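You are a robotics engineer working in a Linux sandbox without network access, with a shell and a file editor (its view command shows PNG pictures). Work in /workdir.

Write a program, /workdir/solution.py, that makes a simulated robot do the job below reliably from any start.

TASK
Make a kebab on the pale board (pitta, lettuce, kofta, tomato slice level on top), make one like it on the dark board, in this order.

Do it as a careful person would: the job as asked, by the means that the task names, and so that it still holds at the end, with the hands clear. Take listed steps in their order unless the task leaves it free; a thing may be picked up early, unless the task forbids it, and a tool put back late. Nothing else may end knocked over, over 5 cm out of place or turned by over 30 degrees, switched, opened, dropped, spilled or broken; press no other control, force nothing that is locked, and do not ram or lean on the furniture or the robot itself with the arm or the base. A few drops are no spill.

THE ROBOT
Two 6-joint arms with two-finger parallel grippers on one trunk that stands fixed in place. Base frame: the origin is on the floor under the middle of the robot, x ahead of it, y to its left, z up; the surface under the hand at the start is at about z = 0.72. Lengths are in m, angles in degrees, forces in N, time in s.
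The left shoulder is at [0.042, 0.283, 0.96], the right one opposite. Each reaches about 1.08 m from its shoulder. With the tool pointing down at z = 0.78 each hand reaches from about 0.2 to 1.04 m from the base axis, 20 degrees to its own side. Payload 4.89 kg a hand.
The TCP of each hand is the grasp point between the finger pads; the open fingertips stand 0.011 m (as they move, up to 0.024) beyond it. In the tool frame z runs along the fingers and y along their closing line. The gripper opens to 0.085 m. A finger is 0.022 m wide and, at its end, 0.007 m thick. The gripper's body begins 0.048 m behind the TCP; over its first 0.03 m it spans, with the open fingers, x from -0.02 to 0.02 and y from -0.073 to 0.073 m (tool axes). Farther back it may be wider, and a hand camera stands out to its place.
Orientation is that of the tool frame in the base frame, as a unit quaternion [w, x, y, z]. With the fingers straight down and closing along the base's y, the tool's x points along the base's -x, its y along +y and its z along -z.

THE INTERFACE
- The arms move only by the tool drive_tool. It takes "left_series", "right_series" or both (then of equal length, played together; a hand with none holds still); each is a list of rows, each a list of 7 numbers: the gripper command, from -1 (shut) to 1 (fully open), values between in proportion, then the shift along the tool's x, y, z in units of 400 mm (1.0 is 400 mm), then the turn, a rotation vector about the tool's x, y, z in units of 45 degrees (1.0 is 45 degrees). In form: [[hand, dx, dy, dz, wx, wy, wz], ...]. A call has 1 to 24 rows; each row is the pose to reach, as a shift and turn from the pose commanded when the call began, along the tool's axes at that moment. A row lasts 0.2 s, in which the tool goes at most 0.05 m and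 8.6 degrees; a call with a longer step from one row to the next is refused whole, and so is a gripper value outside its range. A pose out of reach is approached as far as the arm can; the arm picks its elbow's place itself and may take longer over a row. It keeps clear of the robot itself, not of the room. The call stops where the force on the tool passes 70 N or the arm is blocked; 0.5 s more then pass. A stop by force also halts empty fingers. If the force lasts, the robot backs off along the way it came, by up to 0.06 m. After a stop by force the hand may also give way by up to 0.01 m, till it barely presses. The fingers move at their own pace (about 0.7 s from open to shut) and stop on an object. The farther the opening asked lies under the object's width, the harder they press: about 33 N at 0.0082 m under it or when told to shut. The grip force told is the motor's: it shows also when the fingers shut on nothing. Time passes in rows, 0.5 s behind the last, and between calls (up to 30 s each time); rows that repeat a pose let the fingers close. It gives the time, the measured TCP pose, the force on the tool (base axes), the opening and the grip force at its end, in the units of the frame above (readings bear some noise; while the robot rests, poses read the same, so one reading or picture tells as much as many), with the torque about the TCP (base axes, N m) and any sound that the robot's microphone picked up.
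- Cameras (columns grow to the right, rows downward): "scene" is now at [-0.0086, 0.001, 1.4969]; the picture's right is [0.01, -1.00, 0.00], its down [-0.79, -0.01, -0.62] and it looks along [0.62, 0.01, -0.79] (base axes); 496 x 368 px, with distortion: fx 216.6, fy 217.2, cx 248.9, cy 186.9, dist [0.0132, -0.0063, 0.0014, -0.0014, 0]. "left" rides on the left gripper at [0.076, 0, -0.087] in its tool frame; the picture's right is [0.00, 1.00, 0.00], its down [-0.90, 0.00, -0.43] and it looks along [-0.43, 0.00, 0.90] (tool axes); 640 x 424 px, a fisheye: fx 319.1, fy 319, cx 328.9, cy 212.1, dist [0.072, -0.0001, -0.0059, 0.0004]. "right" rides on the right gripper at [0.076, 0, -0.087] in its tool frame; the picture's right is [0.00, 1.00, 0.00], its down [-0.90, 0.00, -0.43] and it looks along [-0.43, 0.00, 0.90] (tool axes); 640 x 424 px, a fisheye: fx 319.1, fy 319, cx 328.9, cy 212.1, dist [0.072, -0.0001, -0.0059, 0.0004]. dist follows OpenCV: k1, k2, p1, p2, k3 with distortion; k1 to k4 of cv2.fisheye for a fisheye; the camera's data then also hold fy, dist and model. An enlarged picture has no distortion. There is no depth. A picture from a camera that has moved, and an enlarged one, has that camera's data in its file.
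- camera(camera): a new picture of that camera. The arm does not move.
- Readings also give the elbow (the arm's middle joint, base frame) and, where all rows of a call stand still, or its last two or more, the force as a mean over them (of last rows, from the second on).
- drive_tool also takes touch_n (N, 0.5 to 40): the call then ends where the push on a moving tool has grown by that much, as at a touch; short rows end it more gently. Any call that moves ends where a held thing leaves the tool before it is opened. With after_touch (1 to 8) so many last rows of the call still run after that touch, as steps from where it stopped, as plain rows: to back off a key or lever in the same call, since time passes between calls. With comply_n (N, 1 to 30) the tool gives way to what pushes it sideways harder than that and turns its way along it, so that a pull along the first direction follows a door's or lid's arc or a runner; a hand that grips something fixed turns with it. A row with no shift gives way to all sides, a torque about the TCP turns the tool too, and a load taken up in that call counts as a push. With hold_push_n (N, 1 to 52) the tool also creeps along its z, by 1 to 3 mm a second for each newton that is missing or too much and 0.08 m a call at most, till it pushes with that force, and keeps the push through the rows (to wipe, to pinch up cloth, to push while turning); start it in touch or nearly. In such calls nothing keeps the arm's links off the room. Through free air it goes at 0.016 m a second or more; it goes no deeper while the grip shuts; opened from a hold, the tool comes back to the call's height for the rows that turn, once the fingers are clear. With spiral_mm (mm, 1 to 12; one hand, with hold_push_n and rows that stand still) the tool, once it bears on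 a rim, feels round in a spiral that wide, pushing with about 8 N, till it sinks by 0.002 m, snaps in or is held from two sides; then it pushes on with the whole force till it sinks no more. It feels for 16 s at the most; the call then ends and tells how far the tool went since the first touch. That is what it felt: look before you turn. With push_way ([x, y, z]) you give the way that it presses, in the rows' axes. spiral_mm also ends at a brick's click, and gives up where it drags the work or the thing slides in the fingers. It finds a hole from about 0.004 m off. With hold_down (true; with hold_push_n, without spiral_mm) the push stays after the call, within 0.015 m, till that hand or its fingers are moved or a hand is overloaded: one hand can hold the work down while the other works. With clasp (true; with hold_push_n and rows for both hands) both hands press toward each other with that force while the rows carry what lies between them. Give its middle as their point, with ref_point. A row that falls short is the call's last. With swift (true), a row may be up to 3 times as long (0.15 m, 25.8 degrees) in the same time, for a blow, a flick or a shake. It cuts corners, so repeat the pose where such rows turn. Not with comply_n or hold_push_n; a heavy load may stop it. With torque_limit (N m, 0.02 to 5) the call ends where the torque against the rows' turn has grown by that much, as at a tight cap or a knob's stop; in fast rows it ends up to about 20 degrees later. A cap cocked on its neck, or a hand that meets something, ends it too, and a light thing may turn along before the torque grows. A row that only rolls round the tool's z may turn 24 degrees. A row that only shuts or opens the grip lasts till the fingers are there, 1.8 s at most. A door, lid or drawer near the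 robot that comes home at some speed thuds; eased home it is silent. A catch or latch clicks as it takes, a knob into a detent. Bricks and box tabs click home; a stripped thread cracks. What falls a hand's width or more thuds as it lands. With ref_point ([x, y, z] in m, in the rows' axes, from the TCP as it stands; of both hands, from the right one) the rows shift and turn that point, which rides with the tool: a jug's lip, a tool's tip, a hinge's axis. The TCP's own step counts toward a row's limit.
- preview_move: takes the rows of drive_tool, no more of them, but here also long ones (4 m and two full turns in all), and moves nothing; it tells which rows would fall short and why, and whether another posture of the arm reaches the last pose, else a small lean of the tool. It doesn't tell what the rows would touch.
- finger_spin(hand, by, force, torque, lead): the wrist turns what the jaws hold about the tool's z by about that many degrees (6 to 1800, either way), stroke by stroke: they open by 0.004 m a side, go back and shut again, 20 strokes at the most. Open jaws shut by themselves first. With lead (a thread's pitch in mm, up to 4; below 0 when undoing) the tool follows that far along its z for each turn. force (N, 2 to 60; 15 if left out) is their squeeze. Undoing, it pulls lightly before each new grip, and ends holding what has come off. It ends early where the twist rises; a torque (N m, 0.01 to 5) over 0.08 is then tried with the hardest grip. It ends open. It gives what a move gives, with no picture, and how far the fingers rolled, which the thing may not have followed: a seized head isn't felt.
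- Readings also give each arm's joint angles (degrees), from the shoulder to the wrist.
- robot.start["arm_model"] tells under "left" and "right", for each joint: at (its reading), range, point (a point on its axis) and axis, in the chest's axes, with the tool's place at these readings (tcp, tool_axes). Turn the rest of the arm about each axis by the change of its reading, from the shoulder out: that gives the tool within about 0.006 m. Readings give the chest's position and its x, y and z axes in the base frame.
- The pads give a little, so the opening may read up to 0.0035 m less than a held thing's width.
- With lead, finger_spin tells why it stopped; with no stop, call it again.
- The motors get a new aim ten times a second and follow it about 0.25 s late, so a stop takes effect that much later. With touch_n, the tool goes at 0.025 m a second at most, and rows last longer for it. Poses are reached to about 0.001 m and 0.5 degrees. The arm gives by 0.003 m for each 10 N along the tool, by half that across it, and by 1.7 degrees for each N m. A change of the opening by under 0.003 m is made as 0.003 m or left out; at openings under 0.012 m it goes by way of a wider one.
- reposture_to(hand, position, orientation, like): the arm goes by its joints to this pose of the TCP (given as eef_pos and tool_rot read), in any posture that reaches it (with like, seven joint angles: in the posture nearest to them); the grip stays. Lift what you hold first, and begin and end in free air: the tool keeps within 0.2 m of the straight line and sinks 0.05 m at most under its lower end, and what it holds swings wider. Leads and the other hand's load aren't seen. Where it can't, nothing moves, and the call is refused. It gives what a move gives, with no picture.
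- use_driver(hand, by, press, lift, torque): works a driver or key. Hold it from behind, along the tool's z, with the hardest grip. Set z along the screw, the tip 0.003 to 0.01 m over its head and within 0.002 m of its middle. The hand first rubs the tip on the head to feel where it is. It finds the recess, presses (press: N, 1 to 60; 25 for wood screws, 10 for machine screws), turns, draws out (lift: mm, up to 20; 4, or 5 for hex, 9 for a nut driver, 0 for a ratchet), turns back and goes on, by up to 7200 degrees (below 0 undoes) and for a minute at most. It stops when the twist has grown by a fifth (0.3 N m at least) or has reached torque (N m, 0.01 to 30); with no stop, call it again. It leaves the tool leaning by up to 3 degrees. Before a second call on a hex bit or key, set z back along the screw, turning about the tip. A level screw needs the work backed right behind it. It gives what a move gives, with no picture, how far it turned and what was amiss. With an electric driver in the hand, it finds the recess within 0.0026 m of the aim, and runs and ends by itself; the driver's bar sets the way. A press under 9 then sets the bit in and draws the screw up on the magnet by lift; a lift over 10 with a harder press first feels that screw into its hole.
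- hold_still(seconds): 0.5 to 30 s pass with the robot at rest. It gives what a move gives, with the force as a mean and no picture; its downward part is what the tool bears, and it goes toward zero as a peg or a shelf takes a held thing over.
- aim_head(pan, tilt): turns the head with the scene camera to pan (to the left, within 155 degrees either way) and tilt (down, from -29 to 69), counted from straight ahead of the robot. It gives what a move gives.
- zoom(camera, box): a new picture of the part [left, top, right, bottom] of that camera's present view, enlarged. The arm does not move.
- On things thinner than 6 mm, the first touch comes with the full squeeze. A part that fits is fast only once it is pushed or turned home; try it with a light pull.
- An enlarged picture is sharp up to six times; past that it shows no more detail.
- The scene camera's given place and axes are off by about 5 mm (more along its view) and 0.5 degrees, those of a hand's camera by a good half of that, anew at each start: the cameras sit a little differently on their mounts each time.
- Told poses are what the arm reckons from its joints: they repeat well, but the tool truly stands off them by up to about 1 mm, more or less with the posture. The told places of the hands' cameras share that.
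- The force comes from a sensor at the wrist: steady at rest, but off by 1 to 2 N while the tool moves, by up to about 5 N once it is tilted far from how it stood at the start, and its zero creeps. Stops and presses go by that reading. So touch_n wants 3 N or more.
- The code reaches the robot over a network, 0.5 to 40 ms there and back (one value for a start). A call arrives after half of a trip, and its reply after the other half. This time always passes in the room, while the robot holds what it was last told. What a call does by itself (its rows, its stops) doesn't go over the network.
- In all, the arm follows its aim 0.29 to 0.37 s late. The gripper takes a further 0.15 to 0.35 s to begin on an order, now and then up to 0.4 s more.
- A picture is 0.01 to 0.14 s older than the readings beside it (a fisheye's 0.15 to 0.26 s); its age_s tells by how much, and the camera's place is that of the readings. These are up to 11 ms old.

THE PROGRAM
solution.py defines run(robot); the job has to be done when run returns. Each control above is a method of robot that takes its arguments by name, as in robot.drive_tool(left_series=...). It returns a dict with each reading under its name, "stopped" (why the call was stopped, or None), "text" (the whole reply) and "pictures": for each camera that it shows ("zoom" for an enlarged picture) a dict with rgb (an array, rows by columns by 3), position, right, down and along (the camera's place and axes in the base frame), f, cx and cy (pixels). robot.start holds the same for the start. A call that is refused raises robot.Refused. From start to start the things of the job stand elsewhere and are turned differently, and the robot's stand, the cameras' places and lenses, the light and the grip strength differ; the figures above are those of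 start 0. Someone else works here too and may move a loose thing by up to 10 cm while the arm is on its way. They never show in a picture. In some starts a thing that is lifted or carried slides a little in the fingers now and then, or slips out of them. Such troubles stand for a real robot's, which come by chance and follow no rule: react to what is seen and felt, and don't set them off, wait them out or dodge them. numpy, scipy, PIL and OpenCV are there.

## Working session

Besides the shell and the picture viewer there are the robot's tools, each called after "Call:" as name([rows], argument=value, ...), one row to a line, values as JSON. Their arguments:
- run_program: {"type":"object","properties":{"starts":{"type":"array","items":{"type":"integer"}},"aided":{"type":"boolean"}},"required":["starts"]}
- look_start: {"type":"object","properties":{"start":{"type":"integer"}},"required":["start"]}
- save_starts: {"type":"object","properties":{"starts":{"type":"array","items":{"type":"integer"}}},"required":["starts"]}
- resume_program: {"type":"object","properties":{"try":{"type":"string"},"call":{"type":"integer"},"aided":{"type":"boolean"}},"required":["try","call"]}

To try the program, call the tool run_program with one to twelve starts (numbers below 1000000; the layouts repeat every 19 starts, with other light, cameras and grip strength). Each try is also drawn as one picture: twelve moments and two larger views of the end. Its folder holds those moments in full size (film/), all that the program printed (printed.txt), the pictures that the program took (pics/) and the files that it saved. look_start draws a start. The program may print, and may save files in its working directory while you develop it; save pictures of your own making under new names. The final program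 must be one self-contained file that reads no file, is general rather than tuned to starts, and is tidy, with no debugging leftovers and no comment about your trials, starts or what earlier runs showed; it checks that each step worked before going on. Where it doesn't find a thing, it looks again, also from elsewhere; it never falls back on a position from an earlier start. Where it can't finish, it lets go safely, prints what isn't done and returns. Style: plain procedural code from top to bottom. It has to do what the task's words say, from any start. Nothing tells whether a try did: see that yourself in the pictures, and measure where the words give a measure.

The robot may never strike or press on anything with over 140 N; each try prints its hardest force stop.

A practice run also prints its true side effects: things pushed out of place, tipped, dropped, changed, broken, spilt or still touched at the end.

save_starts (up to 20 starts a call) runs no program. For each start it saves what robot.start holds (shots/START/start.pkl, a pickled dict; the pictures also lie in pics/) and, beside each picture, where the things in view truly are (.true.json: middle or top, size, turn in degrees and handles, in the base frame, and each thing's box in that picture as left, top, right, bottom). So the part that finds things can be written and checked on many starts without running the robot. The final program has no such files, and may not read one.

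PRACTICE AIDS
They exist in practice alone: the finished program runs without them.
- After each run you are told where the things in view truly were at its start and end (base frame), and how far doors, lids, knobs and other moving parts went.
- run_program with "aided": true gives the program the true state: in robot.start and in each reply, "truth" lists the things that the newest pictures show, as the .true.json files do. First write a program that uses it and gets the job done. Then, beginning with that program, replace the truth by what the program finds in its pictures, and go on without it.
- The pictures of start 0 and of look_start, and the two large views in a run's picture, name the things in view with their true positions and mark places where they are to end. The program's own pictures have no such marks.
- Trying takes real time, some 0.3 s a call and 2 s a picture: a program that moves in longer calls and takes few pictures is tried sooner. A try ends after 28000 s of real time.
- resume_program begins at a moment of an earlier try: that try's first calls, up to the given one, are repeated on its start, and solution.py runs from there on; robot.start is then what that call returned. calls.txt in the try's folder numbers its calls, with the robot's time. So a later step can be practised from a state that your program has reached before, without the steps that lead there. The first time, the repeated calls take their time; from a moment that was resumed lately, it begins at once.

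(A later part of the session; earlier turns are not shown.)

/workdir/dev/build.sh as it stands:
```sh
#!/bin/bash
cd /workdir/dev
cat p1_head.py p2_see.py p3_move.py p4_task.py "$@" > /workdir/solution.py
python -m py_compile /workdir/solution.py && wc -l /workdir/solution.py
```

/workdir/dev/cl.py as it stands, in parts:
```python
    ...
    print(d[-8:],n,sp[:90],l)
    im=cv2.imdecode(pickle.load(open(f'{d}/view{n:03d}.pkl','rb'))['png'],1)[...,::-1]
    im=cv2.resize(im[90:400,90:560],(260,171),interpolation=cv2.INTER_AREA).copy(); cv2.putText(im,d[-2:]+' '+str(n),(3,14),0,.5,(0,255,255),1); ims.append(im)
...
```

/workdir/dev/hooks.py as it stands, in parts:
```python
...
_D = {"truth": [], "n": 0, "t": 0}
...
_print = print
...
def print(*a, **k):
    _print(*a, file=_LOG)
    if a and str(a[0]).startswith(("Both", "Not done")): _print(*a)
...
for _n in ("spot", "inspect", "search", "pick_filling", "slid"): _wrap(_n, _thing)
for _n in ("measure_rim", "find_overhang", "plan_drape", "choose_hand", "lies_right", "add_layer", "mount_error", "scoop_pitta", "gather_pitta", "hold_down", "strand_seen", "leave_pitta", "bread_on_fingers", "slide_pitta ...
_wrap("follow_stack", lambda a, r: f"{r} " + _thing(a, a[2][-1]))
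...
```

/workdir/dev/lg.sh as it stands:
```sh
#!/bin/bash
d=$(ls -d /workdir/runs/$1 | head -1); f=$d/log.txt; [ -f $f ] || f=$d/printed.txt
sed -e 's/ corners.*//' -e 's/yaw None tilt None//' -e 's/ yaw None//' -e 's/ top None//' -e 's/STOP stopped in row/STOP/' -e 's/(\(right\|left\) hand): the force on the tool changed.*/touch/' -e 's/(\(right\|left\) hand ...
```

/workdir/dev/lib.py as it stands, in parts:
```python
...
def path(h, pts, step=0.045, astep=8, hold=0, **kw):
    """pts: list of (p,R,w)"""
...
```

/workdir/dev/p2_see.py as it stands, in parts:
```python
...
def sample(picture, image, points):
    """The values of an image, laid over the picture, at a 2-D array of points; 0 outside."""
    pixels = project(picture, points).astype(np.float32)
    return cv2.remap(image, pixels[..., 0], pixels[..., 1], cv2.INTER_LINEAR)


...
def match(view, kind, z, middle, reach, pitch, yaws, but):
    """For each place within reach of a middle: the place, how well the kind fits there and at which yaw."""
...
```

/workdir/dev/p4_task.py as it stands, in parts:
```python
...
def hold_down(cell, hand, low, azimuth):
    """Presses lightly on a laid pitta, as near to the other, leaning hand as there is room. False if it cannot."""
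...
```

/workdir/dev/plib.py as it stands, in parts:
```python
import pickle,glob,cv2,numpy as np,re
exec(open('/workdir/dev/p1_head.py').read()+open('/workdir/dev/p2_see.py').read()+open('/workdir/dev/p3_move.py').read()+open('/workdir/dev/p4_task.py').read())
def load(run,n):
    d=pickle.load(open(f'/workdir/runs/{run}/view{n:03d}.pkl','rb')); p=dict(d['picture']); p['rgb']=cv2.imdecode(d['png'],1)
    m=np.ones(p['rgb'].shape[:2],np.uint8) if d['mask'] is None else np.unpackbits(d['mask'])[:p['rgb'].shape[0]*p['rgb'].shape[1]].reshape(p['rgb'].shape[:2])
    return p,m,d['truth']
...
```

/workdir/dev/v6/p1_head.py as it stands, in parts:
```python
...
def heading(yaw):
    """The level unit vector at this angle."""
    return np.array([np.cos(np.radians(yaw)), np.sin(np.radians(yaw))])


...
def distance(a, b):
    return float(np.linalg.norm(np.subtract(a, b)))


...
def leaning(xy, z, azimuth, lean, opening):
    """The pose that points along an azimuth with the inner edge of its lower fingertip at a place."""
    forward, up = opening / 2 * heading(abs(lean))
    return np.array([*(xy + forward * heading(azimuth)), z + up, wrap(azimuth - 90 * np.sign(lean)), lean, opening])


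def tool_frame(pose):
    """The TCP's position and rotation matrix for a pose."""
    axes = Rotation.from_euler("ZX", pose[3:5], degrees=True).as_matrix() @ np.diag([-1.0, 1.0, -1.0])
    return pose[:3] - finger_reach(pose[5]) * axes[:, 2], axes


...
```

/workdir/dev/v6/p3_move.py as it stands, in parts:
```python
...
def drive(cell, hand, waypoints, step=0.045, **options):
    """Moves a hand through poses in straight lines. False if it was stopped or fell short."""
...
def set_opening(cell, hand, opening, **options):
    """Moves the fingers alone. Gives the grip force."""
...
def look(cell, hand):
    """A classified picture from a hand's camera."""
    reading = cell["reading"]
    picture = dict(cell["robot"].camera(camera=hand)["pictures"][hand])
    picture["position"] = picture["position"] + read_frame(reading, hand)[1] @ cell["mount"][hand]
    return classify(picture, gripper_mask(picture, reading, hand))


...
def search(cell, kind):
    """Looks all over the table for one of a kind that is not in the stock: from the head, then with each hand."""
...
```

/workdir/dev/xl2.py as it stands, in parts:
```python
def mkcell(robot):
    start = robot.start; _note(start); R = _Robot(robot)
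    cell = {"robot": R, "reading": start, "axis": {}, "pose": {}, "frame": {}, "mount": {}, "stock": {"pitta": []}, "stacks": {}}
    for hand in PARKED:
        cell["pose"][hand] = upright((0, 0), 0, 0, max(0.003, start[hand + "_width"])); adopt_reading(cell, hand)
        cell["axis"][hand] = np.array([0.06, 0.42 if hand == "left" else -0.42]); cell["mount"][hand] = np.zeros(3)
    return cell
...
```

```bash
cd /workdir/dev; cat v6/p2_see.py; cat rg.sh sm.py xl2.py e34.py vr.py
```

```text
# ---------------------------------------------------------------- seeing

def project(picture, points):
    """The pixels (column, row) at which points of the base frame appear."""
    rays = np.asarray(points) - picture["position"]
    x, y, z = rays @ picture["right"], rays @ picture["down"], rays @ picture["along"]
    dist = picture.get("dist")
    if picture.get("model") == "fisheye":
        radius = np.hypot(x, y) + 1e-9
        angle = np.arctan2(radius, z)
        scale = angle * np.polyval([*dist[::-1], 1], angle ** 2) / radius
    else:
        scale = 1 / np.maximum(z, 1e-3)
        if dist is not None:
            scale = scale * np.polyval([dist[1], dist[0], 1], (x * x + y * y) * scale ** 2)
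    return np.stack([picture["cx"] + picture["f"] * x * scale,
                     picture["cy"] + picture.get("fy", picture["f"]) * y * scale], axis=-1)


def level_grid(middle, half, pitch, z):
    """Points of a level square; rows run along y, columns along x."""
    steps = np.arange(-round(half / pitch), round(half / pitch) + 1) * pitch
    x, y = np.meshgrid(middle[0] + steps, middle[1] + steps)
    return np.stack([x, y, np.full_like(x, z)], axis=-1)


def sample(picture, image, points):
    """The values of an image, laid over the picture, at a 2-D array of points; 0 outside."""
    pixels = project(picture, points).astype(np.float32)
    return cv2.remap(image, pixels[..., 0], pixels[..., 1], cv2.INTER_LINEAR)


def table_colour(picture):
    """The colour in which a camera sees the blue table."""
    rgb = sample(picture, picture["rgb"], level_grid(TABLE_MIDDLE, 0.4, 0.01, TABLE_Z)).reshape(-1, 3).astype(float)
    blue = rgb[(rgb[:, 2] > 1.15 * rgb[:, 0]) & (rgb[:, 2] > rgb[:, 1])]
    if len(blue) == 0:
        return np.array(TABLE_RGB)
    return np.median(blue[blue[:, 2] > 0.6 * np.percentile(blue[:, 2], 95)], axis=0)


def mount_error(reading, hand):
    """How far a hand's camera sits off its told place (tool axes), from the fingers' light flanks."""
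    picture = reading["pictures"][hand]
    position, axes = read_frame(reading, hand)
    grey = cv2.GaussianBlur(picture["rgb"].mean(axis=2), (0, 0), 1.0)
    inner, outer, root = reading[hand + "_width"] / 2 + 0.002, reading[hand + "_width"] / 2 + 0.007, -0.0265
    marks = []
    for side in (-1, 1):
        for light in (-1, 1):
            inset = 0.0007 * light
            marks += [(0.011, side * y, z, light) for y in (inner + inset, outer - inset)
                      for z in np.linspace(-0.024, 0, 9)]
            marks += [(0.011, side * y, root + inset, light) for y in np.linspace(inner + 0.001, outer - 0.001, 6)]
    marks = np.array(marks)
    best = np.zeros(3)
    for span, count in ((0.011, 27), (0.001, 11)):
        steps = np.linspace(-span, span, count)
        shifts = best + np.stack(np.meshgrid(steps, steps, steps), axis=-1).reshape(-1, 3)
        pixels = project(picture, position + (marks[:, :3] - shifts[:, None]) @ axes.T)
        contrast = map_coordinates(grey, [pixels[..., 1], pixels[..., 0]], order=1) @ marks[:, 3]
        best = shifts[contrast.argmax()]
    return best


def gripper_mask(picture, reading, hand):
    """1 where a hand's camera sees past its own gripper, else 0."""
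    position, axes = read_frame(reading, hand)
    half = reading[hand + "_width"] / 2
    tip = finger_reach(2 * half)
    mask = np.ones(picture["rgb"].shape[:2], np.uint8)
    for side in (-1, 1):
        sections = [(0.011, half, half + 0.008, tip), (0.011, half, half + 0.012, tip - 0.036),
                    (0.016, half - 0.004, half + 0.021, tip - 0.046), (0.020, 0.005, half + 0.03, -0.058)]
        for pair in zip(sections, sections[1:]):
            corners = [(x, side * y, z) for depth, near, far, z in pair for x in (-depth, depth) for y in (near, far)]
            pixels = project(picture, position + np.array(corners) @ axes.T)
            cv2.fillConvexPoly(mask, cv2.convexHull(pixels.round().astype(np.int32)), 0)
    return cv2.erode(mask, np.ones((5, 5), np.uint8))


def colour_features(rgb, table_rgb):
    red, green, blue = np.moveaxis(np.log(np.clip(rgb, 1, 255) / table_rgb).astype(np.float32), -1, 0)
    return red - green, blue - green, green


def classify(picture, mask=1):
    """Adds to a picture an image for each colour: +1 where it is, -1 where it is not, 0 where hidden."""
    table_rgb = table_colour(picture)
    features = colour_features(cv2.GaussianBlur(picture["rgb"].astype(np.float32), (0, 0), 1.0), table_rgb)
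    weights = {}
    for name, (red, blue, level), spreads in COLOURS:
        means = colour_features(table_rgb * np.exp([level + red, level, level + blue]), table_rgb)
        misfit = sum(((value - mean) / spread) ** 2 for value, mean, spread in zip(features, means, spreads))
        weights[name] = weights.get(name, 0) + (1 + misfit / 6) ** -5
    total = sum(weights.values()) + 1e-4
    weights["kofta"] += 0.5 * weights["dark board"] + 0.3 * weights["pale board"]  # its shade and its shine
    bleached = cv2.GaussianBlur(weights["pitta"] / total, (0, 0), 10) * (picture["rgb"][..., 0] > 247)
    weights["pitta"] += np.clip(5 * bleached, 0.3, 1) * weights["china"]
    return dict(picture, evidence={name: ((2 * weight / total - 1) * mask).astype(np.float32)
                                   for name, weight in weights.items()})


@lru_cache(maxsize=None)
def template(kind, pitch):
    """Weights that add up to +1/2 on a band inside a kind's outline and to -1/2 on one outside."""
    half = int((np.linalg.norm(outline(kind), axis=1).max() + 0.012) / pitch)
    fine = np.zeros((8 * half + 4, 8 * half + 4), np.uint8)
    cv2.fillPoly(fine, [np.round((outline(kind) * 4 / pitch + 4 * half + 1.5) * 16).astype(np.int32)], 1, shift=4)
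    depth = (cv2.distanceTransform(fine, cv2.DIST_L2, 5) - cv2.distanceTransform(1 - fine, cv2.DIST_L2, 5)) * pitch / 4
    inside, outside = (depth > 0) & (depth < 0.014), (depth < 0) & (depth > -0.008)
    weights = (inside / inside.sum() - outside / outside.sum()).astype(np.float32)
    return 8 * cv2.resize(weights, None, fx=0.25, fy=0.25, interpolation=cv2.INTER_AREA)


def match(view, kind, z, middle, reach, pitch, yaws, but):
    """For each place within reach of a middle: the place, how well the kind fits there and at which yaw."""
    weights = template(kind, pitch)
    half = weights.shape[0] // 2
    grid = level_grid(middle, (round(reach / pitch) + half) * pitch, pitch, z + SIZES[kind][3])
    evidence = sample(view, view["evidence"][kind], grid)
    for other in but:
        evidence[covers(other, grid[..., :2], 0.006)] = -1
    fits = np.array([cv2.matchTemplate(
        evidence, cv2.warpAffine(weights, cv2.getRotationMatrix2D((half, half), -float(yaw), 1), weights.shape),
        cv2.TM_CCORR) for yaw in yaws])
    return grid[half:-half, half:-half, :2].reshape(-1, 2), fits.max(axis=0).ravel(), yaws[fits.argmax(axis=0).ravel()]


def locate(view, kind, z, near, reach, but=()):
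    """The thing of this kind near a place, other than the things "but"; None if none is seen."""
    yaws = np.arange(0, {"tomato": 1, "lettuce": 360}.get(kind, 180), 6.0)
    places, fits, yaws = match(view, kind, z, near, reach, 0.003, yaws, but)
    best = np.argmax(fits - 0.25 * np.linalg.norm(places - near, axis=1) / max(reach, 0.12))
    places, fits, yaws = match(view, kind, z, places[best], 0.006, 0.001, yaws[best] + np.arange(-6.0, 7.0), but)
    best = fits.argmax()
    if fits[best] < LEAST_FIT:
        return None
    return {"kind": kind, "xy": places[best], "yaw": yaws[best], "z": z, "fit": float(fits[best])}


def find_bread(view, z, near, reach, but=()):
    """The patch of pitta nearest to a place, whatever its shape, with the corners of its rim; or None.

    Its browned spots tell it from china.
    """
    grid = level_grid(near, reach + 0.1, 0.002, z)
    evidence = cv2.GaussianBlur(sample(view, view["evidence"]["pitta"], grid), (0, 0), 1.0)
    browned = sample(view, view["evidence"]["pale board"], grid) > -0.6
    for other in but:
        evidence[covers(other, grid[..., :2], 0.012)] = -1
    bread = cv2.morphologyEx((evidence > 0.05).astype(np.uint8), cv2.MORPH_CLOSE, np.ones((3, 3), np.uint8))
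    bread = cv2.morphologyEx(bread, cv2.MORPH_OPEN, cv2.getStructuringElement(cv2.MORPH_ELLIPSE, (7, 7)))
    patches = []
    for contour in cv2.findContours(bread, cv2.RETR_EXTERNAL, cv2.CHAIN_APPROX_NONE)[0]:
        hull = cv2.convexHull(contour)
        inside = cv2.fillConvexPoly(np.zeros_like(bread), hull, 1) > 0
        points, area = grid[inside][:, :2], inside.sum() * 0.002 ** 2
        if not 0.0045 < area < 0.025 or distance(points.mean(axis=0), near) > reach:
            continue
        if evidence[inside].mean() > 0.25 and browned[binary_erosion(inside, iterations=2)].mean() > 0.02:
            x, y = np.linalg.eigh(np.cov(points.T))[1][:, 1]
            corners = cv2.approxPolyDP(hull, 1.5, True)[:, 0]
            patches.append({"kind": "pitta", "xy": points.mean(axis=0), "yaw": np.degrees(np.arctan2(y, x)), "z": z,
                            "rim": grid[corners[:, 1], corners[:, 0], :2], "area": area})
    return min(patches, key=lambda patch: distance(patch["xy"], near), default=None)


def clutter(view, thing):
    """A function that tells which share of some points near a thing is not on bare table or bare china."""
    grid = level_grid(thing["xy"], 0.11, 0.001, thing["z"] + 0.004)
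    table, china = (sample(view, view["evidence"][name], grid) > 0 for name in ("table", "china"))
    taken = ~(table | (china & ~binary_dilation(table, iterations=6)))
    return lambda xy: map_coordinates(taken.astype(float), ((xy - grid[0, 0, :2]) / 0.001).T[::-1], order=1).mean()


def inward(thing, yaw):
    """The level unit vector, across a yaw, toward the side of a thing on which less of the table shows."""
    view, side = thing["view"], heading(yaw + 90)
    beside = [level_grid(thing["xy"] + 0.07 * sign * side, 0.014, 0.002, thing["z"]) for sign in (1, -1)]
    ahead, behind = (sample(view, view["evidence"]["table"], points).mean() for points in beside)
    return side if ahead < behind else -side


def rim_is_free(view, rim, azimuth, z, room):
    """Whether a point is on a pitta's own rim, with only bare table to be seen where a hand comes in toward it."""
    def strip(name, near, far):
        out, across = np.meshgrid(np.linspace(near, far, 25), np.linspace(-0.013, 0.013, 13))
        xy = rim - out[..., None] * heading(azimuth) + across[..., None] * heading(azimuth + 90)
        return sample(view, view["evidence"][name], np.dstack([xy, np.full_like(out, z)]))

    table = strip("table", 0.006, room)
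    return np.sum(table < 0) < 0.04 * np.sum(table > 0) and np.mean(strip("trivet", -0.008, 0.004) > 0) < 0.12


def bread_on_fingers(view, pose):
    """Whether a pitta shows right at the fingertips of an upright hand."""
    across, down = np.meshgrid(np.linspace(-0.6, 0.6, 13) * pose[5], np.linspace(-0.008, 0.008, 9))
    xy = pose[:2] + across[..., None] * heading(pose[3] + 90)
    bread = sample(view, view["evidence"]["pitta"], np.dstack([xy, pose[2] - down]))
    return np.mean(bread > 0) > 0.15


def measure_rim(views, middle, azimuth):
    """The distance from a pitta's middle back along an azimuth to its rim, and the rim's height.

    The rim's height is the one at which two views agree on that distance.
    """
    heights = np.arange(TABLE_Z - 0.01, TABLE_Z + 0.05, 0.001)
    out, z = np.meshgrid(np.arange(0.03, 0.125, 0.0005), heights)
    radii = []
    for view in views:
        table = 0
        for across in np.linspace(-0.008, 0.008, 5):
            xy = middle - out[..., None] * heading(azimuth) + across * heading(azimuth + 90)
            table = table + sample(view, view["evidence"]["table"], np.dstack([xy, z]))
        radii.append(out[0, np.cumsum(table, axis=1).argmin(axis=1)])
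    best = np.abs(radii[0] - radii[1]).argmin()
    return radii[0][best], heights[best]


#!/bin/bash
# rg.sh RUN from to : condensed log between call numbers
./lg.sh $1 | grep -v "TRUTH t=None" | sed -e 's/warm pitta/pitta/' -e 's/TRUTH t=[0-9.]* /T /' -e 's/ t=[0-9.]*//' -e 's/array//' | awk -v a=$2 -v b=$3 '{ if (match($0,/^ #[0-9]+/)) n=substr($0,3,RLENGTH-2)+0; if (n>=a && n<=b) print }' | grep -v "^ inspect: [plkt]\|lift_pitta: True\|scoop_pitta: True" | head -${4:-45}
import re,glob,sys,os
for d in sorted(glob.glob('/workdir/runs/'+sys.argv[1]),key=lambda d:(d.split('_start')[0],int(d.split('start')[-1]))):
    L=open(d+'/log.txt').read().split('\n'); out=[]; cur=''; gf=w=None; n=0; prev=''
    for l in L:
        m=re.match(r'\s+#(\d+) t=([\d.]+) ([lr]) rows.* w ([\d.]+) gf ([\d.]+)',l)
        if m:
            n=m[1]; w,gf=m[4],m[5]
            if 'held thing left' in l: cur+=f' LOST#{n}'
            elif 'STOP' in l and 'force on the tool changed' not in l: cur+=f' STOP#{n}'
            if 'SOUND' in l: cur+=f' SOUND#{n}'
        elif l.startswith(' squeeze:'): cur+=f" {gf}N" if 'True' in l else f' nogrip#{n}'
        elif l.startswith((' scoop_pitta: False',' gather_pitta: False',' pick_filling: None')): cur+=f' miss#{n}'
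        elif l.startswith(' gather_pitta: True'): cur+='(gather)'
        elif l.startswith(' inspect: HEAP'): cur+=f' heap#{n}'
        elif l.startswith(' inspect: None'): cur+=f' gone#{n}'
        elif l.startswith(' search:'): cur+=' search'+('0' if 'None' in l else '')
        elif l.startswith(' find_overhang: None'): cur+=' noover'
        elif l.startswith(' follow_stack: False'): cur+=f' nostack#{n}'
        elif l.startswith(' slid:') and 'None' not in l: cur+=' slid'
        elif l.startswith(' bread_on_fingers'): cur+=f' CLING#{n}' if 'True' in l else f' unsure#{n}'
        elif l.startswith(' hold_down: False'): cur+=' nopin'
        elif l.startswith(' strand_seen: True'): cur+=f' strand#{n}'
        elif l.startswith(' slide_pitta'): cur+=' slide'
        elif l.startswith(' lift_pitta: False'): cur+=f' liftfail#{n}'
        elif l.startswith(' approach_stack: False'): cur+=f' carryfail#{n}'
        elif l.startswith(' add_layer'): out.append(cur.strip()); cur=''
        elif l.startswith(('Not done','Traceback')): cur+=' '+l[:60]
        elif l.startswith('real'): cur+=' t='+l.split()[-1]
    print(d[14:],' | '.join(out+[cur.strip()]))

def mkcell(robot):
    start = robot.start; _note(start); R = _Robot(robot)
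    cell = {"robot": R, "reading": start, "axis": {}, "pose": {}, "frame": {}, "mount": {}, "stock": {"pitta": []}, "stacks": {}}
    for hand in PARKED:
        cell["pose"][hand] = upright((0, 0), 0, 0, max(0.003, start[hand + "_width"])); adopt_reading(cell, hand)
        cell["axis"][hand] = np.array([0.06, 0.42 if hand == "left" else -0.42]); cell["mount"][hand] = np.zeros(3)
    return cell
def pit(cell, hand, xy):
    T = cell["robot"].camera(camera=hand)["truth"]; T = T["things"] if isinstance(T, dict) else T
    t = min([t for t in T if t["name"] == "warm pitta"], key=lambda t: distance(t["centre"][:2], xy), default=None)
    return t and (t["centre"], t["top_z"])

def mkcell(robot):
    start = robot.start; _note(start); R = _Robot(robot)
    cell = {"robot": R, "reading": start, "axis": {}, "pose": {}, "frame": {}, "mount": {}, "stock": {"pitta": []}, "stacks": {}}
    for hand in PARKED:
        cell["pose"][hand] = upright((0, 0), 0, 0, max(0.003, start[hand + "_width"])); adopt_reading(cell, hand)
        cell["axis"][hand] = np.array([0.06, 0.42 if hand == "left" else -0.42]); cell["mount"][hand] = np.zeros(3)
    return cell
def pit(cell, hand, xy):
    T = cell["robot"].camera(camera=hand)["truth"]; T = T["things"] if isinstance(T, dict) else T
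    t = min([t for t in T if t["name"] == "warm pitta"], key=lambda t: distance(t["centre"][:2], xy), default=None)
    return t and (t["centre"], t["top_z"])
_ss = strand_seen
def strand_seen(view, a, b):
    r = _ss(view, a, b); T = [t for t in _D["now"] if t["name"] == "warm pitta"]; t = min(T, key=lambda t: distance(t["centre"][:2], a[:2]))
    _print("strand", r, t["centre"], t["top_z"]); return r
def run(robot):
    cell = mkcell(robot); hand = "left"; other = "right"
    low = cell["pose"][hand].copy(); az = low[3] + 90 * np.sign(low[4])
    leave_pitta(cell, hand, {"lean": low[4]}, az)
    _print("end", pit(cell, hand, low[:2])); look(cell, hand)
import pickle,cv2,sys,numpy as np
cols=int(sys.argv[1]); W=1560//cols; ims=[]
for n in sys.argv[2:]:
    if not n.isdigit(): d=n; continue
    im=cv2.imdecode(pickle.load(open(f'/workdir/runs/{d}/view{int(n):03d}.pkl','rb'))['png'],1)[...,::-1]
    im=cv2.resize(im,(W,W*424//640),interpolation=cv2.INTER_AREA).copy(); cv2.putText(im,d+' '+n,(3,14),0,.5,(0,255,255),1); ims.append(im)
while len(ims)%cols: ims.append(ims[0]*0)
cv2.imwrite('/tmp/a.png',np.vstack([np.hstack(ims[i:i+cols]) for i in range(0,len(ims),cols)]))
```

```bash
cd /workdir/dev; cp v6/p*.py .; ./rg.sh 053_start27 20 42 60 | cut -c1-170; echo; ./rg.sh 053_start26 20 38 40 | cut -c1-170
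```

```text
 #20 l x3 p [0.5584, 0.0065, 0.9788] w 0.002 gf 2.2 
 T pitta [0.561, 0.004, 0.849] top 0.971
 #21 l x15 p [0.5727, 0.1718, 0.7627] w 0.0029 gf 2.5 
 T pitta [0.562, 0.08, 0.742] top 0.756
 #23 r x21 p [0.5623, 0.0607, 0.8445] w 0.0205 gf 0.1 
 #24 r x2 p [0.5665, 0.1007, 0.7997] w 0.0205 gf 0.0 
 #25 r x20 p [0.5665, 0.1003, 0.7647] w 0.0205 gf 0.1 STOP 14 touch
 #26 r x1 p [0.5665, 0.1004, 0.7645] w 0.0205 gf 0.3 {hold_push_n: 4, hold_down: True} 
 hold_down: 0.057
 #27 l x1 p [0.5714, 0.1636, 0.7694] w 0.022 gf 0.0 
 #28 l x6 p [0.5739, 0.1959, 0.8087] w 0.022 gf 0.0 
 T pitta [0.563, 0.084, 0.745] top 0.783
 #29 l x1 p [0.574, 0.1959, 0.8088] w 0.0 gf 16.7 
 #30 l x1 p [0.5739, 0.1959, 0.8088] w 0.022 gf 0.1 
 #31 l x3 p [0.5761, 0.2143, 0.8307] w 0.022 gf 0.1 
 #32 l x1 p [0.5759, 0.2142, 0.8309] w 0.0 gf 17.3 
 T pitta [0.563, 0.085, 0.749] top 0.811
 #33 l x1 p [0.5758, 0.214, 0.8308] w 0.022 gf 0.0 
 #34 l x3 p [0.5769, 0.2324, 0.8523] w 0.022 gf 0.1 
 T pitta [0.563, 0.089, 0.751] top 0.825
 #35 l x1 p [0.5768, 0.2322, 0.8521] w 0.0 gf 17.3 
 #36 l x1 p [0.5777, 0.232, 0.8528] w 0.022 gf 0.0 
 #37 r x22 p [0.4569, -0.4998, 0.9923] w 0.0851 gf 0.1 
 T pitta [0.577, 0.154, 0.739] top 0.746
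 #38 r x3 p [0.4504, -0.5599, 1.0115] w 0.0851 gf 0.1 
 #39 l x6 p [0.5766, 0.218, 0.8583] w 0.022 gf 0.0 
 leave_pitta: None
 spot: None
 #41 l x1 p [0.5767, 0.2167, 0.8582] w 0.0 gf 17.5 
 #42 l x11 p [0.5688, 0.1271, 0.9795] w 0.0 gf 17.0 
 bread_on_fingers: False

 #20 l x3 p [0.4284, 0.1478, 0.9785] w 0.0005 gf 24.1 
 T pitta [0.43, 0.143, 0.854] top 0.968
 #21 l x21 p [0.5244, 0.2846, 0.7625] w 0.0005 gf 24.4 
 T pitta [0.475, 0.206, 0.743] top 0.76
 #23 r x22 p [0.4586, 0.1032, 0.865] w 0.0205 gf 0.1 
 #24 r x4 p [0.4595, 0.1936, 0.8436] w 0.0205 gf 0.2 
 #25 r x2 p [0.483, 0.2261, 0.7997] w 0.0205 gf 0.1 
 #26 r x20 p [0.4836, 0.2261, 0.7648] w 0.0205 gf 0.3 STOP 14 touch
 #27 r x1 p [0.4835, 0.2261, 0.7646] w 0.0205 gf 0.7 {hold_push_n: 4, hold_down: True} 
 hold_down: 0.057
 #28 l x1 p [0.5196, 0.2775, 0.7697] w 0.022 gf 0.0 
 #29 l x6 p [0.5383, 0.3046, 0.8087] w 0.022 gf 0.1 
 T pitta [0.477, 0.212, 0.749] top 0.791
 #30 l x1 p [0.5381, 0.3044, 0.8086] w 0.0005 gf 24.0 
 #31 l x1 p [0.538, 0.3042, 0.8084] w 0.022 gf 0.1 
 #32 l x3 p [0.5484, 0.3192, 0.8309] w 0.022 gf 0.1 
 T pitta [0.479, 0.214, 0.752] top 0.812
 #33 l x1 p [0.5483, 0.3189, 0.8308] w 0.0005 gf 23.7 
 #34 l x1 p [0.5489, 0.3199, 0.8316] w 0.022 gf 0.0 
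 T pitta [0.476, 0.211, 0.741] top 0.75
 #35 l x3 p [0.5589, 0.335, 0.8529] w 0.022 gf 0.1 
 #36 l x1 p [0.5589, 0.335, 0.853] w 0.0 gf 24.7 
 #37 l x1 p [0.5588, 0.335, 0.853] w 0.022 gf 0.1 
 #38 r x22 p [0.4574, -0.3798, 0.966] w 0.0853 gf 0.1 
```

```bash
cd /workdir/runs; cat > /workdir/dev/fr.py <<'EOF'
import re,glob,sys,numpy as np
for d in sorted(glob.glob('/workdir/runs/'+sys.argv[1])):
    L=open(d+'/log.txt').read().split('\n')
    for i,l in enumerate(L):
        if l.startswith(' hold_down:'):
            out=[];F0=None
            for m in L[i+1:i+40]:
                if m.startswith(' leave_pitta'): break
                g=re.match(r'\s+#(\d+) t=([\d.]+) ([lr]) rows (\d+).* F \[(.*?)\] w ([\d.]+)',m)
                if g:
                    F=np.array(eval(g[5]))
                    if F0 is None: F0=F; h=g[3]; out.append(f'F0 {F}')
                    elif g[3]==h: out.append(('m' if int(g[4])>1 else 's' if float(g[6])<0.01 else 'o')+f'{np.linalg.norm(F-F0):.1f}')
                t=re.search(r'warm pitta .* top ([\d.]+)',m)
                if t: out.append('T'+t[1][1:])
            print(d[14:],' '.join(out))
EOF
python /workdir/dev/fr.py '053_*'; sed -n '/^  #27 /,/^  #37 /p' 053_start27/log.txt | cut -c1-150
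```

```text
053_start20 F0 [ 2.2 -1.5 -0.1] m0.6 s0.7 o0.3 m1.3 s1.4 o1.3 m1.0 s1.1 o1.0 m2.5
053_start20 F0 [-0.4 -0.4  2.6] m1.0 s1.1 o1.6 m0.9 s1.0 o0.9 m1.1 s1.2 o1.1 m1.6
053_start26 F0 [ 0.7  0.5 -3.9] m1.3 T.791 s1.0 o1.2 m1.7 T.812 s1.2 o0.1 T.75 m0.4 s0.2 o0.4 m3.9
053_start26 F0 [-3.3 -1.3  1.6] m0.4 s0.5 o0.6 m0.2 s0.4 o0.3 m0.3 s0.4 o0.2 m4.1
053_start27 F0 [0.4 0.5 0.8] m0.5 T.783 s0.5 o0.5 m0.9 s0.8 T.811 o0.9 m1.3 T.825 s1.3 o0.9 T.746 m0.7
053_start27 F0 [-0.3  0.6  0.7] m0.5 s0.6 o0.6 m0.9 s0.8 o1.0 m0.4 s0.7 o0.4 m0.5
053_start36 F0 [-0.2  1.4  1.5] m1.2 s1.0 o1.5 m1.4 s1.0 o1.7 m1.4 s1.2 o1.0 m2.0
053_start36 F0 [-0.2  1.8 -1.7] m2.7 T.808 s2.3 o2.4 m2.3 s2.4 o2.4 m3.0 s2.2 o2.6 m2.1
053_start40 F0 [ 0.7  0.8 -0.7] m0.9 s0.8 o0.9 m0.9 s0.8 o0.7 m1.1 s0.8 o0.9 m1.4
053_start40 F0 [ 0.1  0.8 -1.1] m1.0 T.783 s0.4 o0.5 m0.2 s0.9 o0.8 m0.5 s0.4 o0.5 m1.6
053_start42 F0 [-2.5 -0.3 -1.2] m1.3 s1.4 o1.0 m1.1 s1.1 o1.0 m1.0 s0.8 o1.3 m2.5
053_start42 F0 [0.7 2.  1.5] m0.9 T.746 s0.5 o0.7 m0.5 s0.9 o0.6 m0.8 s0.4 o0.7 m2.3
053_start43 F0 [2.1 0.3 2.2] m1.8 T.783 s0.7 o1.1 m0.8 s1.0 o0.7 m1.1 s0.7 o0.8 m3.1
053_start43 F0 [-1.8  1.9 -1.2] m1.2 s1.2 o1.2 m0.8 s0.6 o0.9 m1.1 s0.9 o0.9 m2.3
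053_start49 F0 [1.5 0.1 0.7] m0.1 s0.2 o0.3 m0.8 s0.5 o0.6 m0.4 s0.7 o0.6 m1.5
053_start49 F0 [-1.4 -0.4  0.8] m0.6 s0.7 o0.6 m0.6 s0.7 o0.5 m0.7 s0.8 o0.6 m1.5
053_start50 F0 [2.5 0.1 1.5] m2.0 s2.2 o2.0 m1.4 s1.3 o1.6 m1.7 s1.7 o1.5 m3.3
053_start50 F0 [-0.3 -0.1 -0.5] m1.0 s1.1 o1.0 m1.0 s0.9 o0.8 m1.2 s1.1 o1.4 m1.8
053_start51 F0 [ 0.9  0.8 -1.2] m0.6 s0.8 o0.6 m0.5 s0.6 o0.6 m0.4 s0.1 o0.4 m1.6
053_start51 F0 [-0.2  1.1 -0.4] m1.1 s1.0 o0.8 m1.2 s1.2 o1.1 m0.8 s0.9 o1.1 m1.6
053_start52 F0 [ 0.3 -0.4  0.5] m0.7 s0.6 o0.5 m0.7 s0.7 o0.7 m0.3 s0.5 o0.6 m0.4
053_start52 F0 [0.3 1.2 1.4] m0.4 s0.5 o0.4 m0.7 s0.9 o0.9 m0.9 s0.9 o1.1 m1.2
053_start56 F0 [-1.5  0.   1.3] m0.4 s0.6 o0.7 m1.0 s0.8 o0.9 m1.2 s1.1 o1.2 m1.8
053_start56 F0 [-0.9  0.6 -2.8] m0.4 s0.7 o0.5 m0.2 s0.7 o0.4 m0.5 s0.5 o0.6 m2.9
  #27 t=50.7 l rows 1 p [0.5714, 0.1636, 0.7694] F [0.4, 0.5, 0.8] w 0.022 gf 0.0   
  #28 t=52.5 l rows 6 p [0.5739, 0.1959, 0.8087] F [0.1, 0.1, 0.9] w 0.022 gf 0.0   
      TRUTH t=52.5 warm pitta [0.563, 0.084, 0.745] yaw None tilt None top 0.783 corners [[0.551, 0.174, 0.748], [0.521, 0.004, 0.74], [0.579, -0.005,
  #29 t=53.8 l rows 1 p [0.574, 0.1959, 0.8088] F [0.2, 0.1, 0.9] w 0.0 gf 16.7   
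  #30 t=55.0 l rows 1 p [0.5739, 0.1959, 0.8088] F [0.1, 0.1, 0.8] w 0.022 gf 0.1   
  #31 t=56.3 l rows 3 p [0.5761, 0.2143, 0.8307] F [0.3, -0.2, 0.3] w 0.022 gf 0.1   
  #32 t=57.5 l rows 1 p [0.5759, 0.2142, 0.8309] F [0.3, -0.2, 0.4] w 0.0 gf 17.3   
      TRUTH t=57.5 warm pitta [0.563, 0.085, 0.749] yaw None tilt None top 0.811 corners [[0.553, 0.175, 0.768], [0.521, 0.005, 0.74], [0.587, 0.004, 
  #33 t=58.8 l rows 1 p [0.5758, 0.214, 0.8308] F [0.2, -0.3, 0.5] w 0.022 gf 0.0   
  #34 t=60.0 l rows 3 p [0.5769, 0.2324, 0.8523] F [0.6, -0.7, 0.3] w 0.022 gf 0.1   
      TRUTH t=60.0 warm pitta [0.563, 0.089, 0.751] yaw None tilt None top 0.825 corners [[0.588, 0.227, 0.825], [0.521, 0.005, 0.74], [0.579, -0.004,
  #35 t=61.5 l rows 1 p [0.5768, 0.2322, 0.8521] F [0.8, -0.6, 0.3] w 0.0 gf 17.3   
  #36 t=62.7 l rows 1 p [0.5777, 0.232, 0.8528] F [0.1, -0.1, 0.2] w 0.022 gf 0.0   
  #37 t=67.7 r rows 22 p [0.4569, -0.4998, 0.9923] F [0.3, -0.3, 0.0] w 0.0851 gf 0.1   
```

```bash
cd /workdir/dev; ls ../runs/058_*/view* ../runs/059_*/view* ../runs/057_*/view* | tr '\n' ' '; python vr.py 3 058_start36 9 059_start20 9 053_start27 39
```

```text
../runs/057_start26/view010.pkl ../runs/057_start26/view013.pkl ../runs/057_start26/view016.pkl ../runs/057_start26/view019.pkl ../runs/057_start26/view022.pkl ../runs/057_start26/view025.pkl ../runs/057_start26/view028.pkl ../runs/057_start26/view033.pkl ../runs/058_start36/view009.pkl ../runs/058_start36/view012.pkl ../runs/059_start20/view009.pkl ../runs/059_start20/view012.pkl Traceback (most recent call last):
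  File "/workdir/dev/vr.py", line 5, in <module>
    im=cv2.imdecode(pickle.load(open(f'/workdir/runs/{d}/view{int(n):03d}.pkl','rb'))['png'],1)[...,::-1]
                                ~~~~^^^^^^^^^^^^^^^^^^^^^^^^^^^^^^^^^^^^^^^^^^^^^^^^
FileNotFoundError: [Errno 2] No such file or directory: '/workdir/runs/053_start27/view039.pkl'
```

```bash
cd /workdir/dev; python vr.py 3 058_start36 9 059_start20 9 057_start26 10 && echo ok
```

```text
ok
```

View /tmp/a.png

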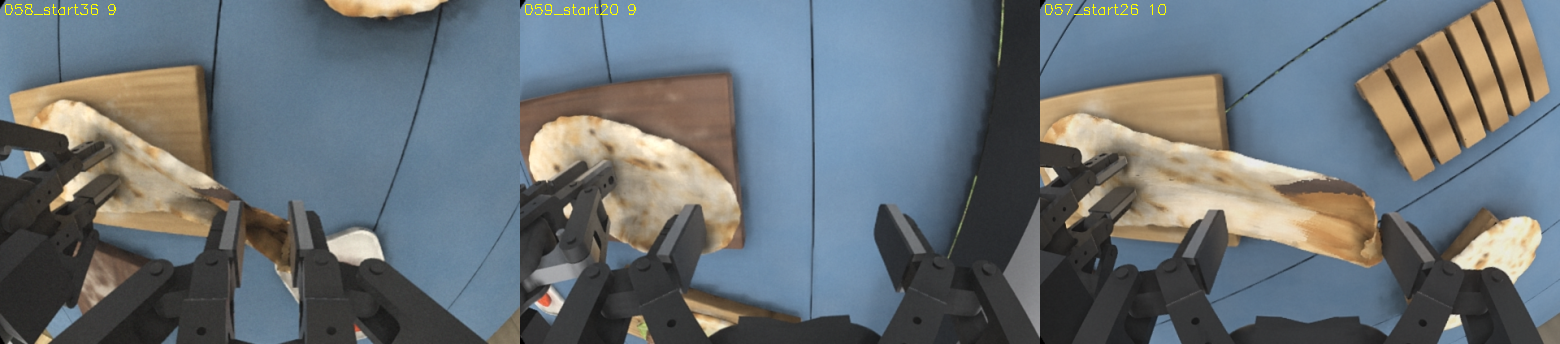

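```bash
cd /workdir/dev; sed -i 's/"strand_seen", //' hooks.py; cat xl2.py > e35.py; cat >> e35.py <<'EOF'
def run(robot):
    cell = mkcell(robot); hand = "left"; other = "right"
    low = cell["pose"][hand].copy(); az = low[3] + 90 * np.sign(low[4])
    gap = hold_down(cell, other, low, az)
    drive(cell, hand, [leaning(low[:2], low[2], az, low[4], 0.022)])
    low = cell["pose"][hand]; out = []
    for pull in gap * np.array([0.9, 1.4, 1.9, 2.4, 2.4, 2.4]):
        drive(cell, hand, [low - (*(pull * tool_frame(low)[1][:, 2]), 0, 0, 0)], step=0.01)
        set_opening(cell, hand, 0); set_opening(cell, hand, 0.022)
        look(cell, hand)
        _pickle.dump((cell["pose"], low, az), open(f"pose{_D['n']:03d}.pkl", "wb"))
        T = [t for t in _D["now"] if t["name"] == "warm pitta"]; t = min(T, key=lambda t: distance(t["centre"][:2], low[:2]))
        out.append((_D["n"], t["top_z"]))
    _print(out)
EOF
./build.sh hooks.py e35.py
```

```text
1154 /workdir/solution.py
```

Call:
resume_program(try="042_start26", call=21, aided=true)

```text
start 26: the program ran to its end; ended at 86 s after 31 calls; force stops 0; side effects: warm pitta is still touched; picture: runs/060_start26/film.png
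truly, at the start (base frame, m): warm pitta middle [0.573, 0.475, 0.751]; warm pitta middle [0.762, 0.42, 0.751]; cos lettuce leaf middle [0.714, -0.296, 0.732], turned -92.0 degrees; cos lettuce leaf middle [0.813, -0.299, 0.732], turned -92.0 degrees; lamb kofta middle [0.56, -0.294, 0.734]; lamb kofta middle [0.632, -0.299, 0.733]; tomato slice middle [0.779, 0.096, 0.729]; tomato slice middle [0.792, 0.021, 0.729]; pale board middle [0.475, 0.214, 0.729], turned -125.0 degrees; dark board middle [0.517, -0.028, 0.729], turned 169.0 degrees; white fillings tray middle [0.691, -0.297, 0.726], turned -92.0 degrees; slatted trivet middle [0.573, 0.474, 0.734], turned -90.0 degrees; white tomato dish middle [0.786, 0.059, 0.724], turned -80.0 degrees; slatted trivet middle [0.762, 0.421, 0.734], turned -61.0 degrees
truly, at the end (base frame, m): warm pitta middle [0.475, 0.218, 0.742]; warm pitta middle [0.762, 0.42, 0.751]; lamb kofta middle [0.56, -0.294, 0.734]; lamb kofta middle [0.632, -0.299, 0.733]; tomato slice middle [0.779, 0.096, 0.729]; tomato slice middle [0.792, 0.021, 0.729]; pale board middle [0.475, 0.214, 0.729], turned -125.0 degrees; dark board middle [0.517, -0.028, 0.729], turned 169.0 degrees; slatted trivet middle [0.573, 0.474, 0.734], turned -90.0 degrees; slatted trivet middle [0.762, 0.421, 0.734], turned -61.0 degrees; white tomato dish middle [0.786, 0.059, 0.724], turned -80.0 degrees
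[(11, 0.804), (15, 0.754), (19, 0.754), (23, 0.754), (27, 0.754), (31, 0.754)]
```

Call:
resume_program(try="042_start36", call=21, aided=true)

```text
start 36: the program ran to its end; ended at 72 s after 30 calls; force stops 0; side effects: warm pitta is still touched; picture: runs/061_start36/film.png
truly, at the start (base frame, m): warm pitta middle [0.568, 0.327, 0.751]; warm pitta middle [0.81, 0.268, 0.751]; cos lettuce leaf middle [0.717, -0.449, 0.732], turned -97.0 degrees; cos lettuce leaf middle [0.815, -0.461, 0.732], turned -97.0 degrees; lamb kofta middle [0.564, -0.433, 0.734]; lamb kofta middle [0.635, -0.444, 0.733]; tomato slice middle [0.831, -0.029, 0.729]; tomato slice middle [0.875, -0.092, 0.729]; pale board middle [0.599, 0.062, 0.729], turned 8.0 degrees; dark board middle [0.559, -0.156, 0.729], turned 84.0 degrees; white fillings tray middle [0.694, -0.447, 0.726], turned -97.0 degrees; slatted trivet middle [0.568, 0.326, 0.734], turned -103.0 degrees; slatted trivet middle [0.81, 0.268, 0.734], turned -124.0 degrees
truly, at the end (base frame, m): warm pitta middle [0.606, 0.067, 0.741]; warm pitta middle [0.81, 0.268, 0.751]; lamb kofta middle [0.635, -0.444, 0.733]; tomato slice middle [0.831, -0.029, 0.729]; pale board middle [0.599, 0.062, 0.729], turned 8.0 degrees; dark board middle [0.559, -0.156, 0.729], turned 84.0 degrees; white tomato dish middle [0.853, -0.061, 0.724], turned -55.0 degrees; slatted trivet middle [0.81, 0.268, 0.734], turned -124.0 degrees; slatted trivet middle [0.568, 0.326, 0.734], turned -103.0 degrees
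[(10, 0.802), (14, 0.746), (18, 0.746), (22, 0.746), (26, 0.746), (30, 0.746)]
```

Call:
resume_program(try="053_start27", call=21, aided=true)

```text
start 27: the program ran to its end; ended at 74 s after 30 calls; force stops 0; side effects: warm pitta is still touched; picture: runs/062_start27/film.png
truly, at the start (base frame, m): warm pitta middle [0.474, 0.328, 0.751]; warm pitta middle [0.748, 0.235, 0.751]; cos lettuce leaf middle [0.556, -0.409, 0.732], turned -85.0 degrees; cos lettuce leaf middle [0.654, -0.4, 0.732], turned -85.0 degrees; lamb kofta middle [0.403, -0.424, 0.734]; lamb kofta middle [0.475, -0.421, 0.733]; tomato slice middle [0.767, 0.066, 0.729]; tomato slice middle [0.732, -0.001, 0.729]; pale board middle [0.568, 0.085, 0.729], turned -95.0 degrees; dark board middle [0.452, -0.161, 0.729], turned 98.0 degrees; white fillings tray middle [0.533, -0.412, 0.726], turned -85.0 degrees; slatted trivet middle [0.748, 0.236, 0.734], turned -73.0 degrees; slatted trivet middle [0.473, 0.327, 0.734], turned -114.0 degrees; white tomato dish middle [0.749, 0.033, 0.724], turned -117.0 degrees
truly, at the end (base frame, m): warm pitta middle [0.474, 0.328, 0.751]; warm pitta middle [0.563, 0.082, 0.741]; cos lettuce leaf middle [0.556, -0.409, 0.732], turned -85.0 degrees; lamb kofta middle [0.403, -0.424, 0.734]; lamb kofta middle [0.475, -0.421, 0.733]; tomato slice middle [0.767, 0.066, 0.729]; tomato slice middle [0.732, -0.001, 0.729]; pale board middle [0.568, 0.085, 0.729], turned -95.0 degrees; dark board middle [0.452, -0.161, 0.729], turned 98.0 degrees; slatted trivet middle [0.473, 0.327, 0.734], turned -114.0 degrees; white tomato dish middle [0.749, 0.033, 0.724], turned -117.0 degrees; slatted trivet middle [0.748, 0.236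, 0.734], turned -73.0 degrees
[(10, 0.745), (14, 0.745), (18, 0.745), (22, 0.745), (26, 0.745), (30, 0.745)]
```

```bash
cd /workdir/dev; python vr.py 3 060_start26 11 15 23 061_start36 10 14 22 && echo ok
```

```text
ok
```

View /tmp/a.png

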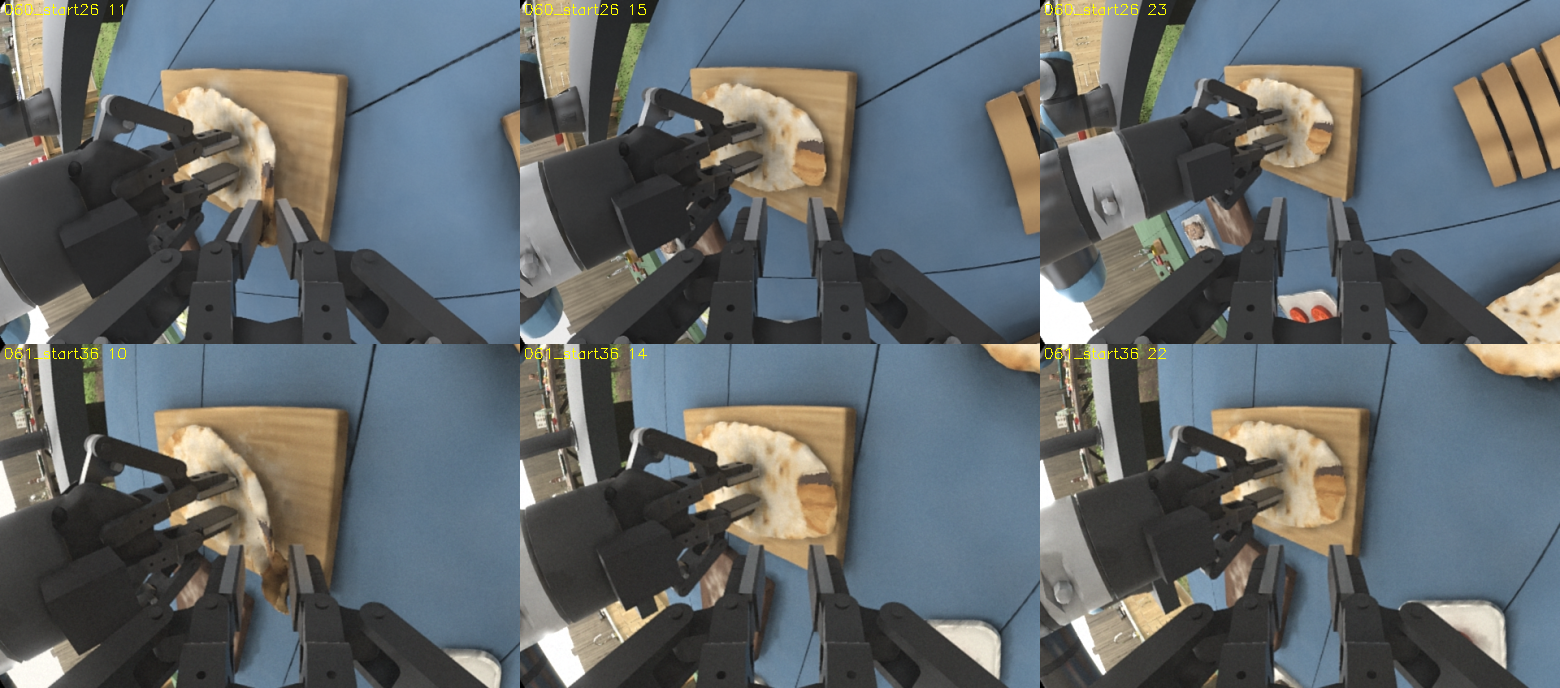

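```bash
cd /workdir/dev; cat > pp.py <<'EOF'
import re,glob,sys,numpy as np,pickle,cv2
sys.path.insert(0,'.')
exec(open('p1_head.py').read()+open('p2_see.py').read())
tiles=[]
for d in sorted(glob.glob('/workdir/runs/'+sys.argv[1])):
    L=open(d+'/log.txt').read().split('\n'); n=0; want=False; gf=''; cl=''
    for l in L:
        m=re.match(r'\s+#(\d+) ',l)
        if m: n=int(m[1])
        g=re.search(r'w ([\d.]+) gf ([\d.]+)',l)
        if g: last=g
        if l.startswith(' squeeze:') and not want: gf=f'{last[1]} {last[2]}N'
        if l.startswith(' hold_down'): want=True; cl=''; inl=True
        t=re.search(r'warm pitta .* top ([\d.]+)',l)
        if want and t and inl and float(t[1])>0.77: cl=' CLING'
        if l.startswith(' leave_pitta'): inl=False
        if want and l.startswith(' inspect: pitta'):
            want=False
            v=pickle.load(open(f'{d}/view{n:03d}.pkl','rb')); p=v['picture']; rgb=cv2.imdecode(v['png'],1)
            xy=np.array([float(x) for x in re.search(r'\[(.*?)\]',l)[1].split()]); yaw=float(re.search(r'yaw (-?\d+)',l)[1])
            a,b=np.meshgrid(np.arange(-.1,.1,.0008),np.arange(-.065,.065,.0008))
            pts=xy+a[...,None]*heading(yaw)+b[...,None]*heading(yaw+90)
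            im=sample(p,rgb,np.dstack([pts,np.full_like(a,.745)]))[...,::-1].copy()
            cv2.putText(im,d.split('start')[1]+' '+gf+cl,(2,12),0,.45,(0,0,255),1); tiles.append(im)
while len(tiles)%6: tiles.append(tiles[0]*0)
cv2.imwrite('/tmp/a.png',np.vstack([np.hstack(tiles[i:i+6]) for i in range(0,len(tiles),6)]))
EOF
python pp.py '053_*'
```

```text
(no output)
```

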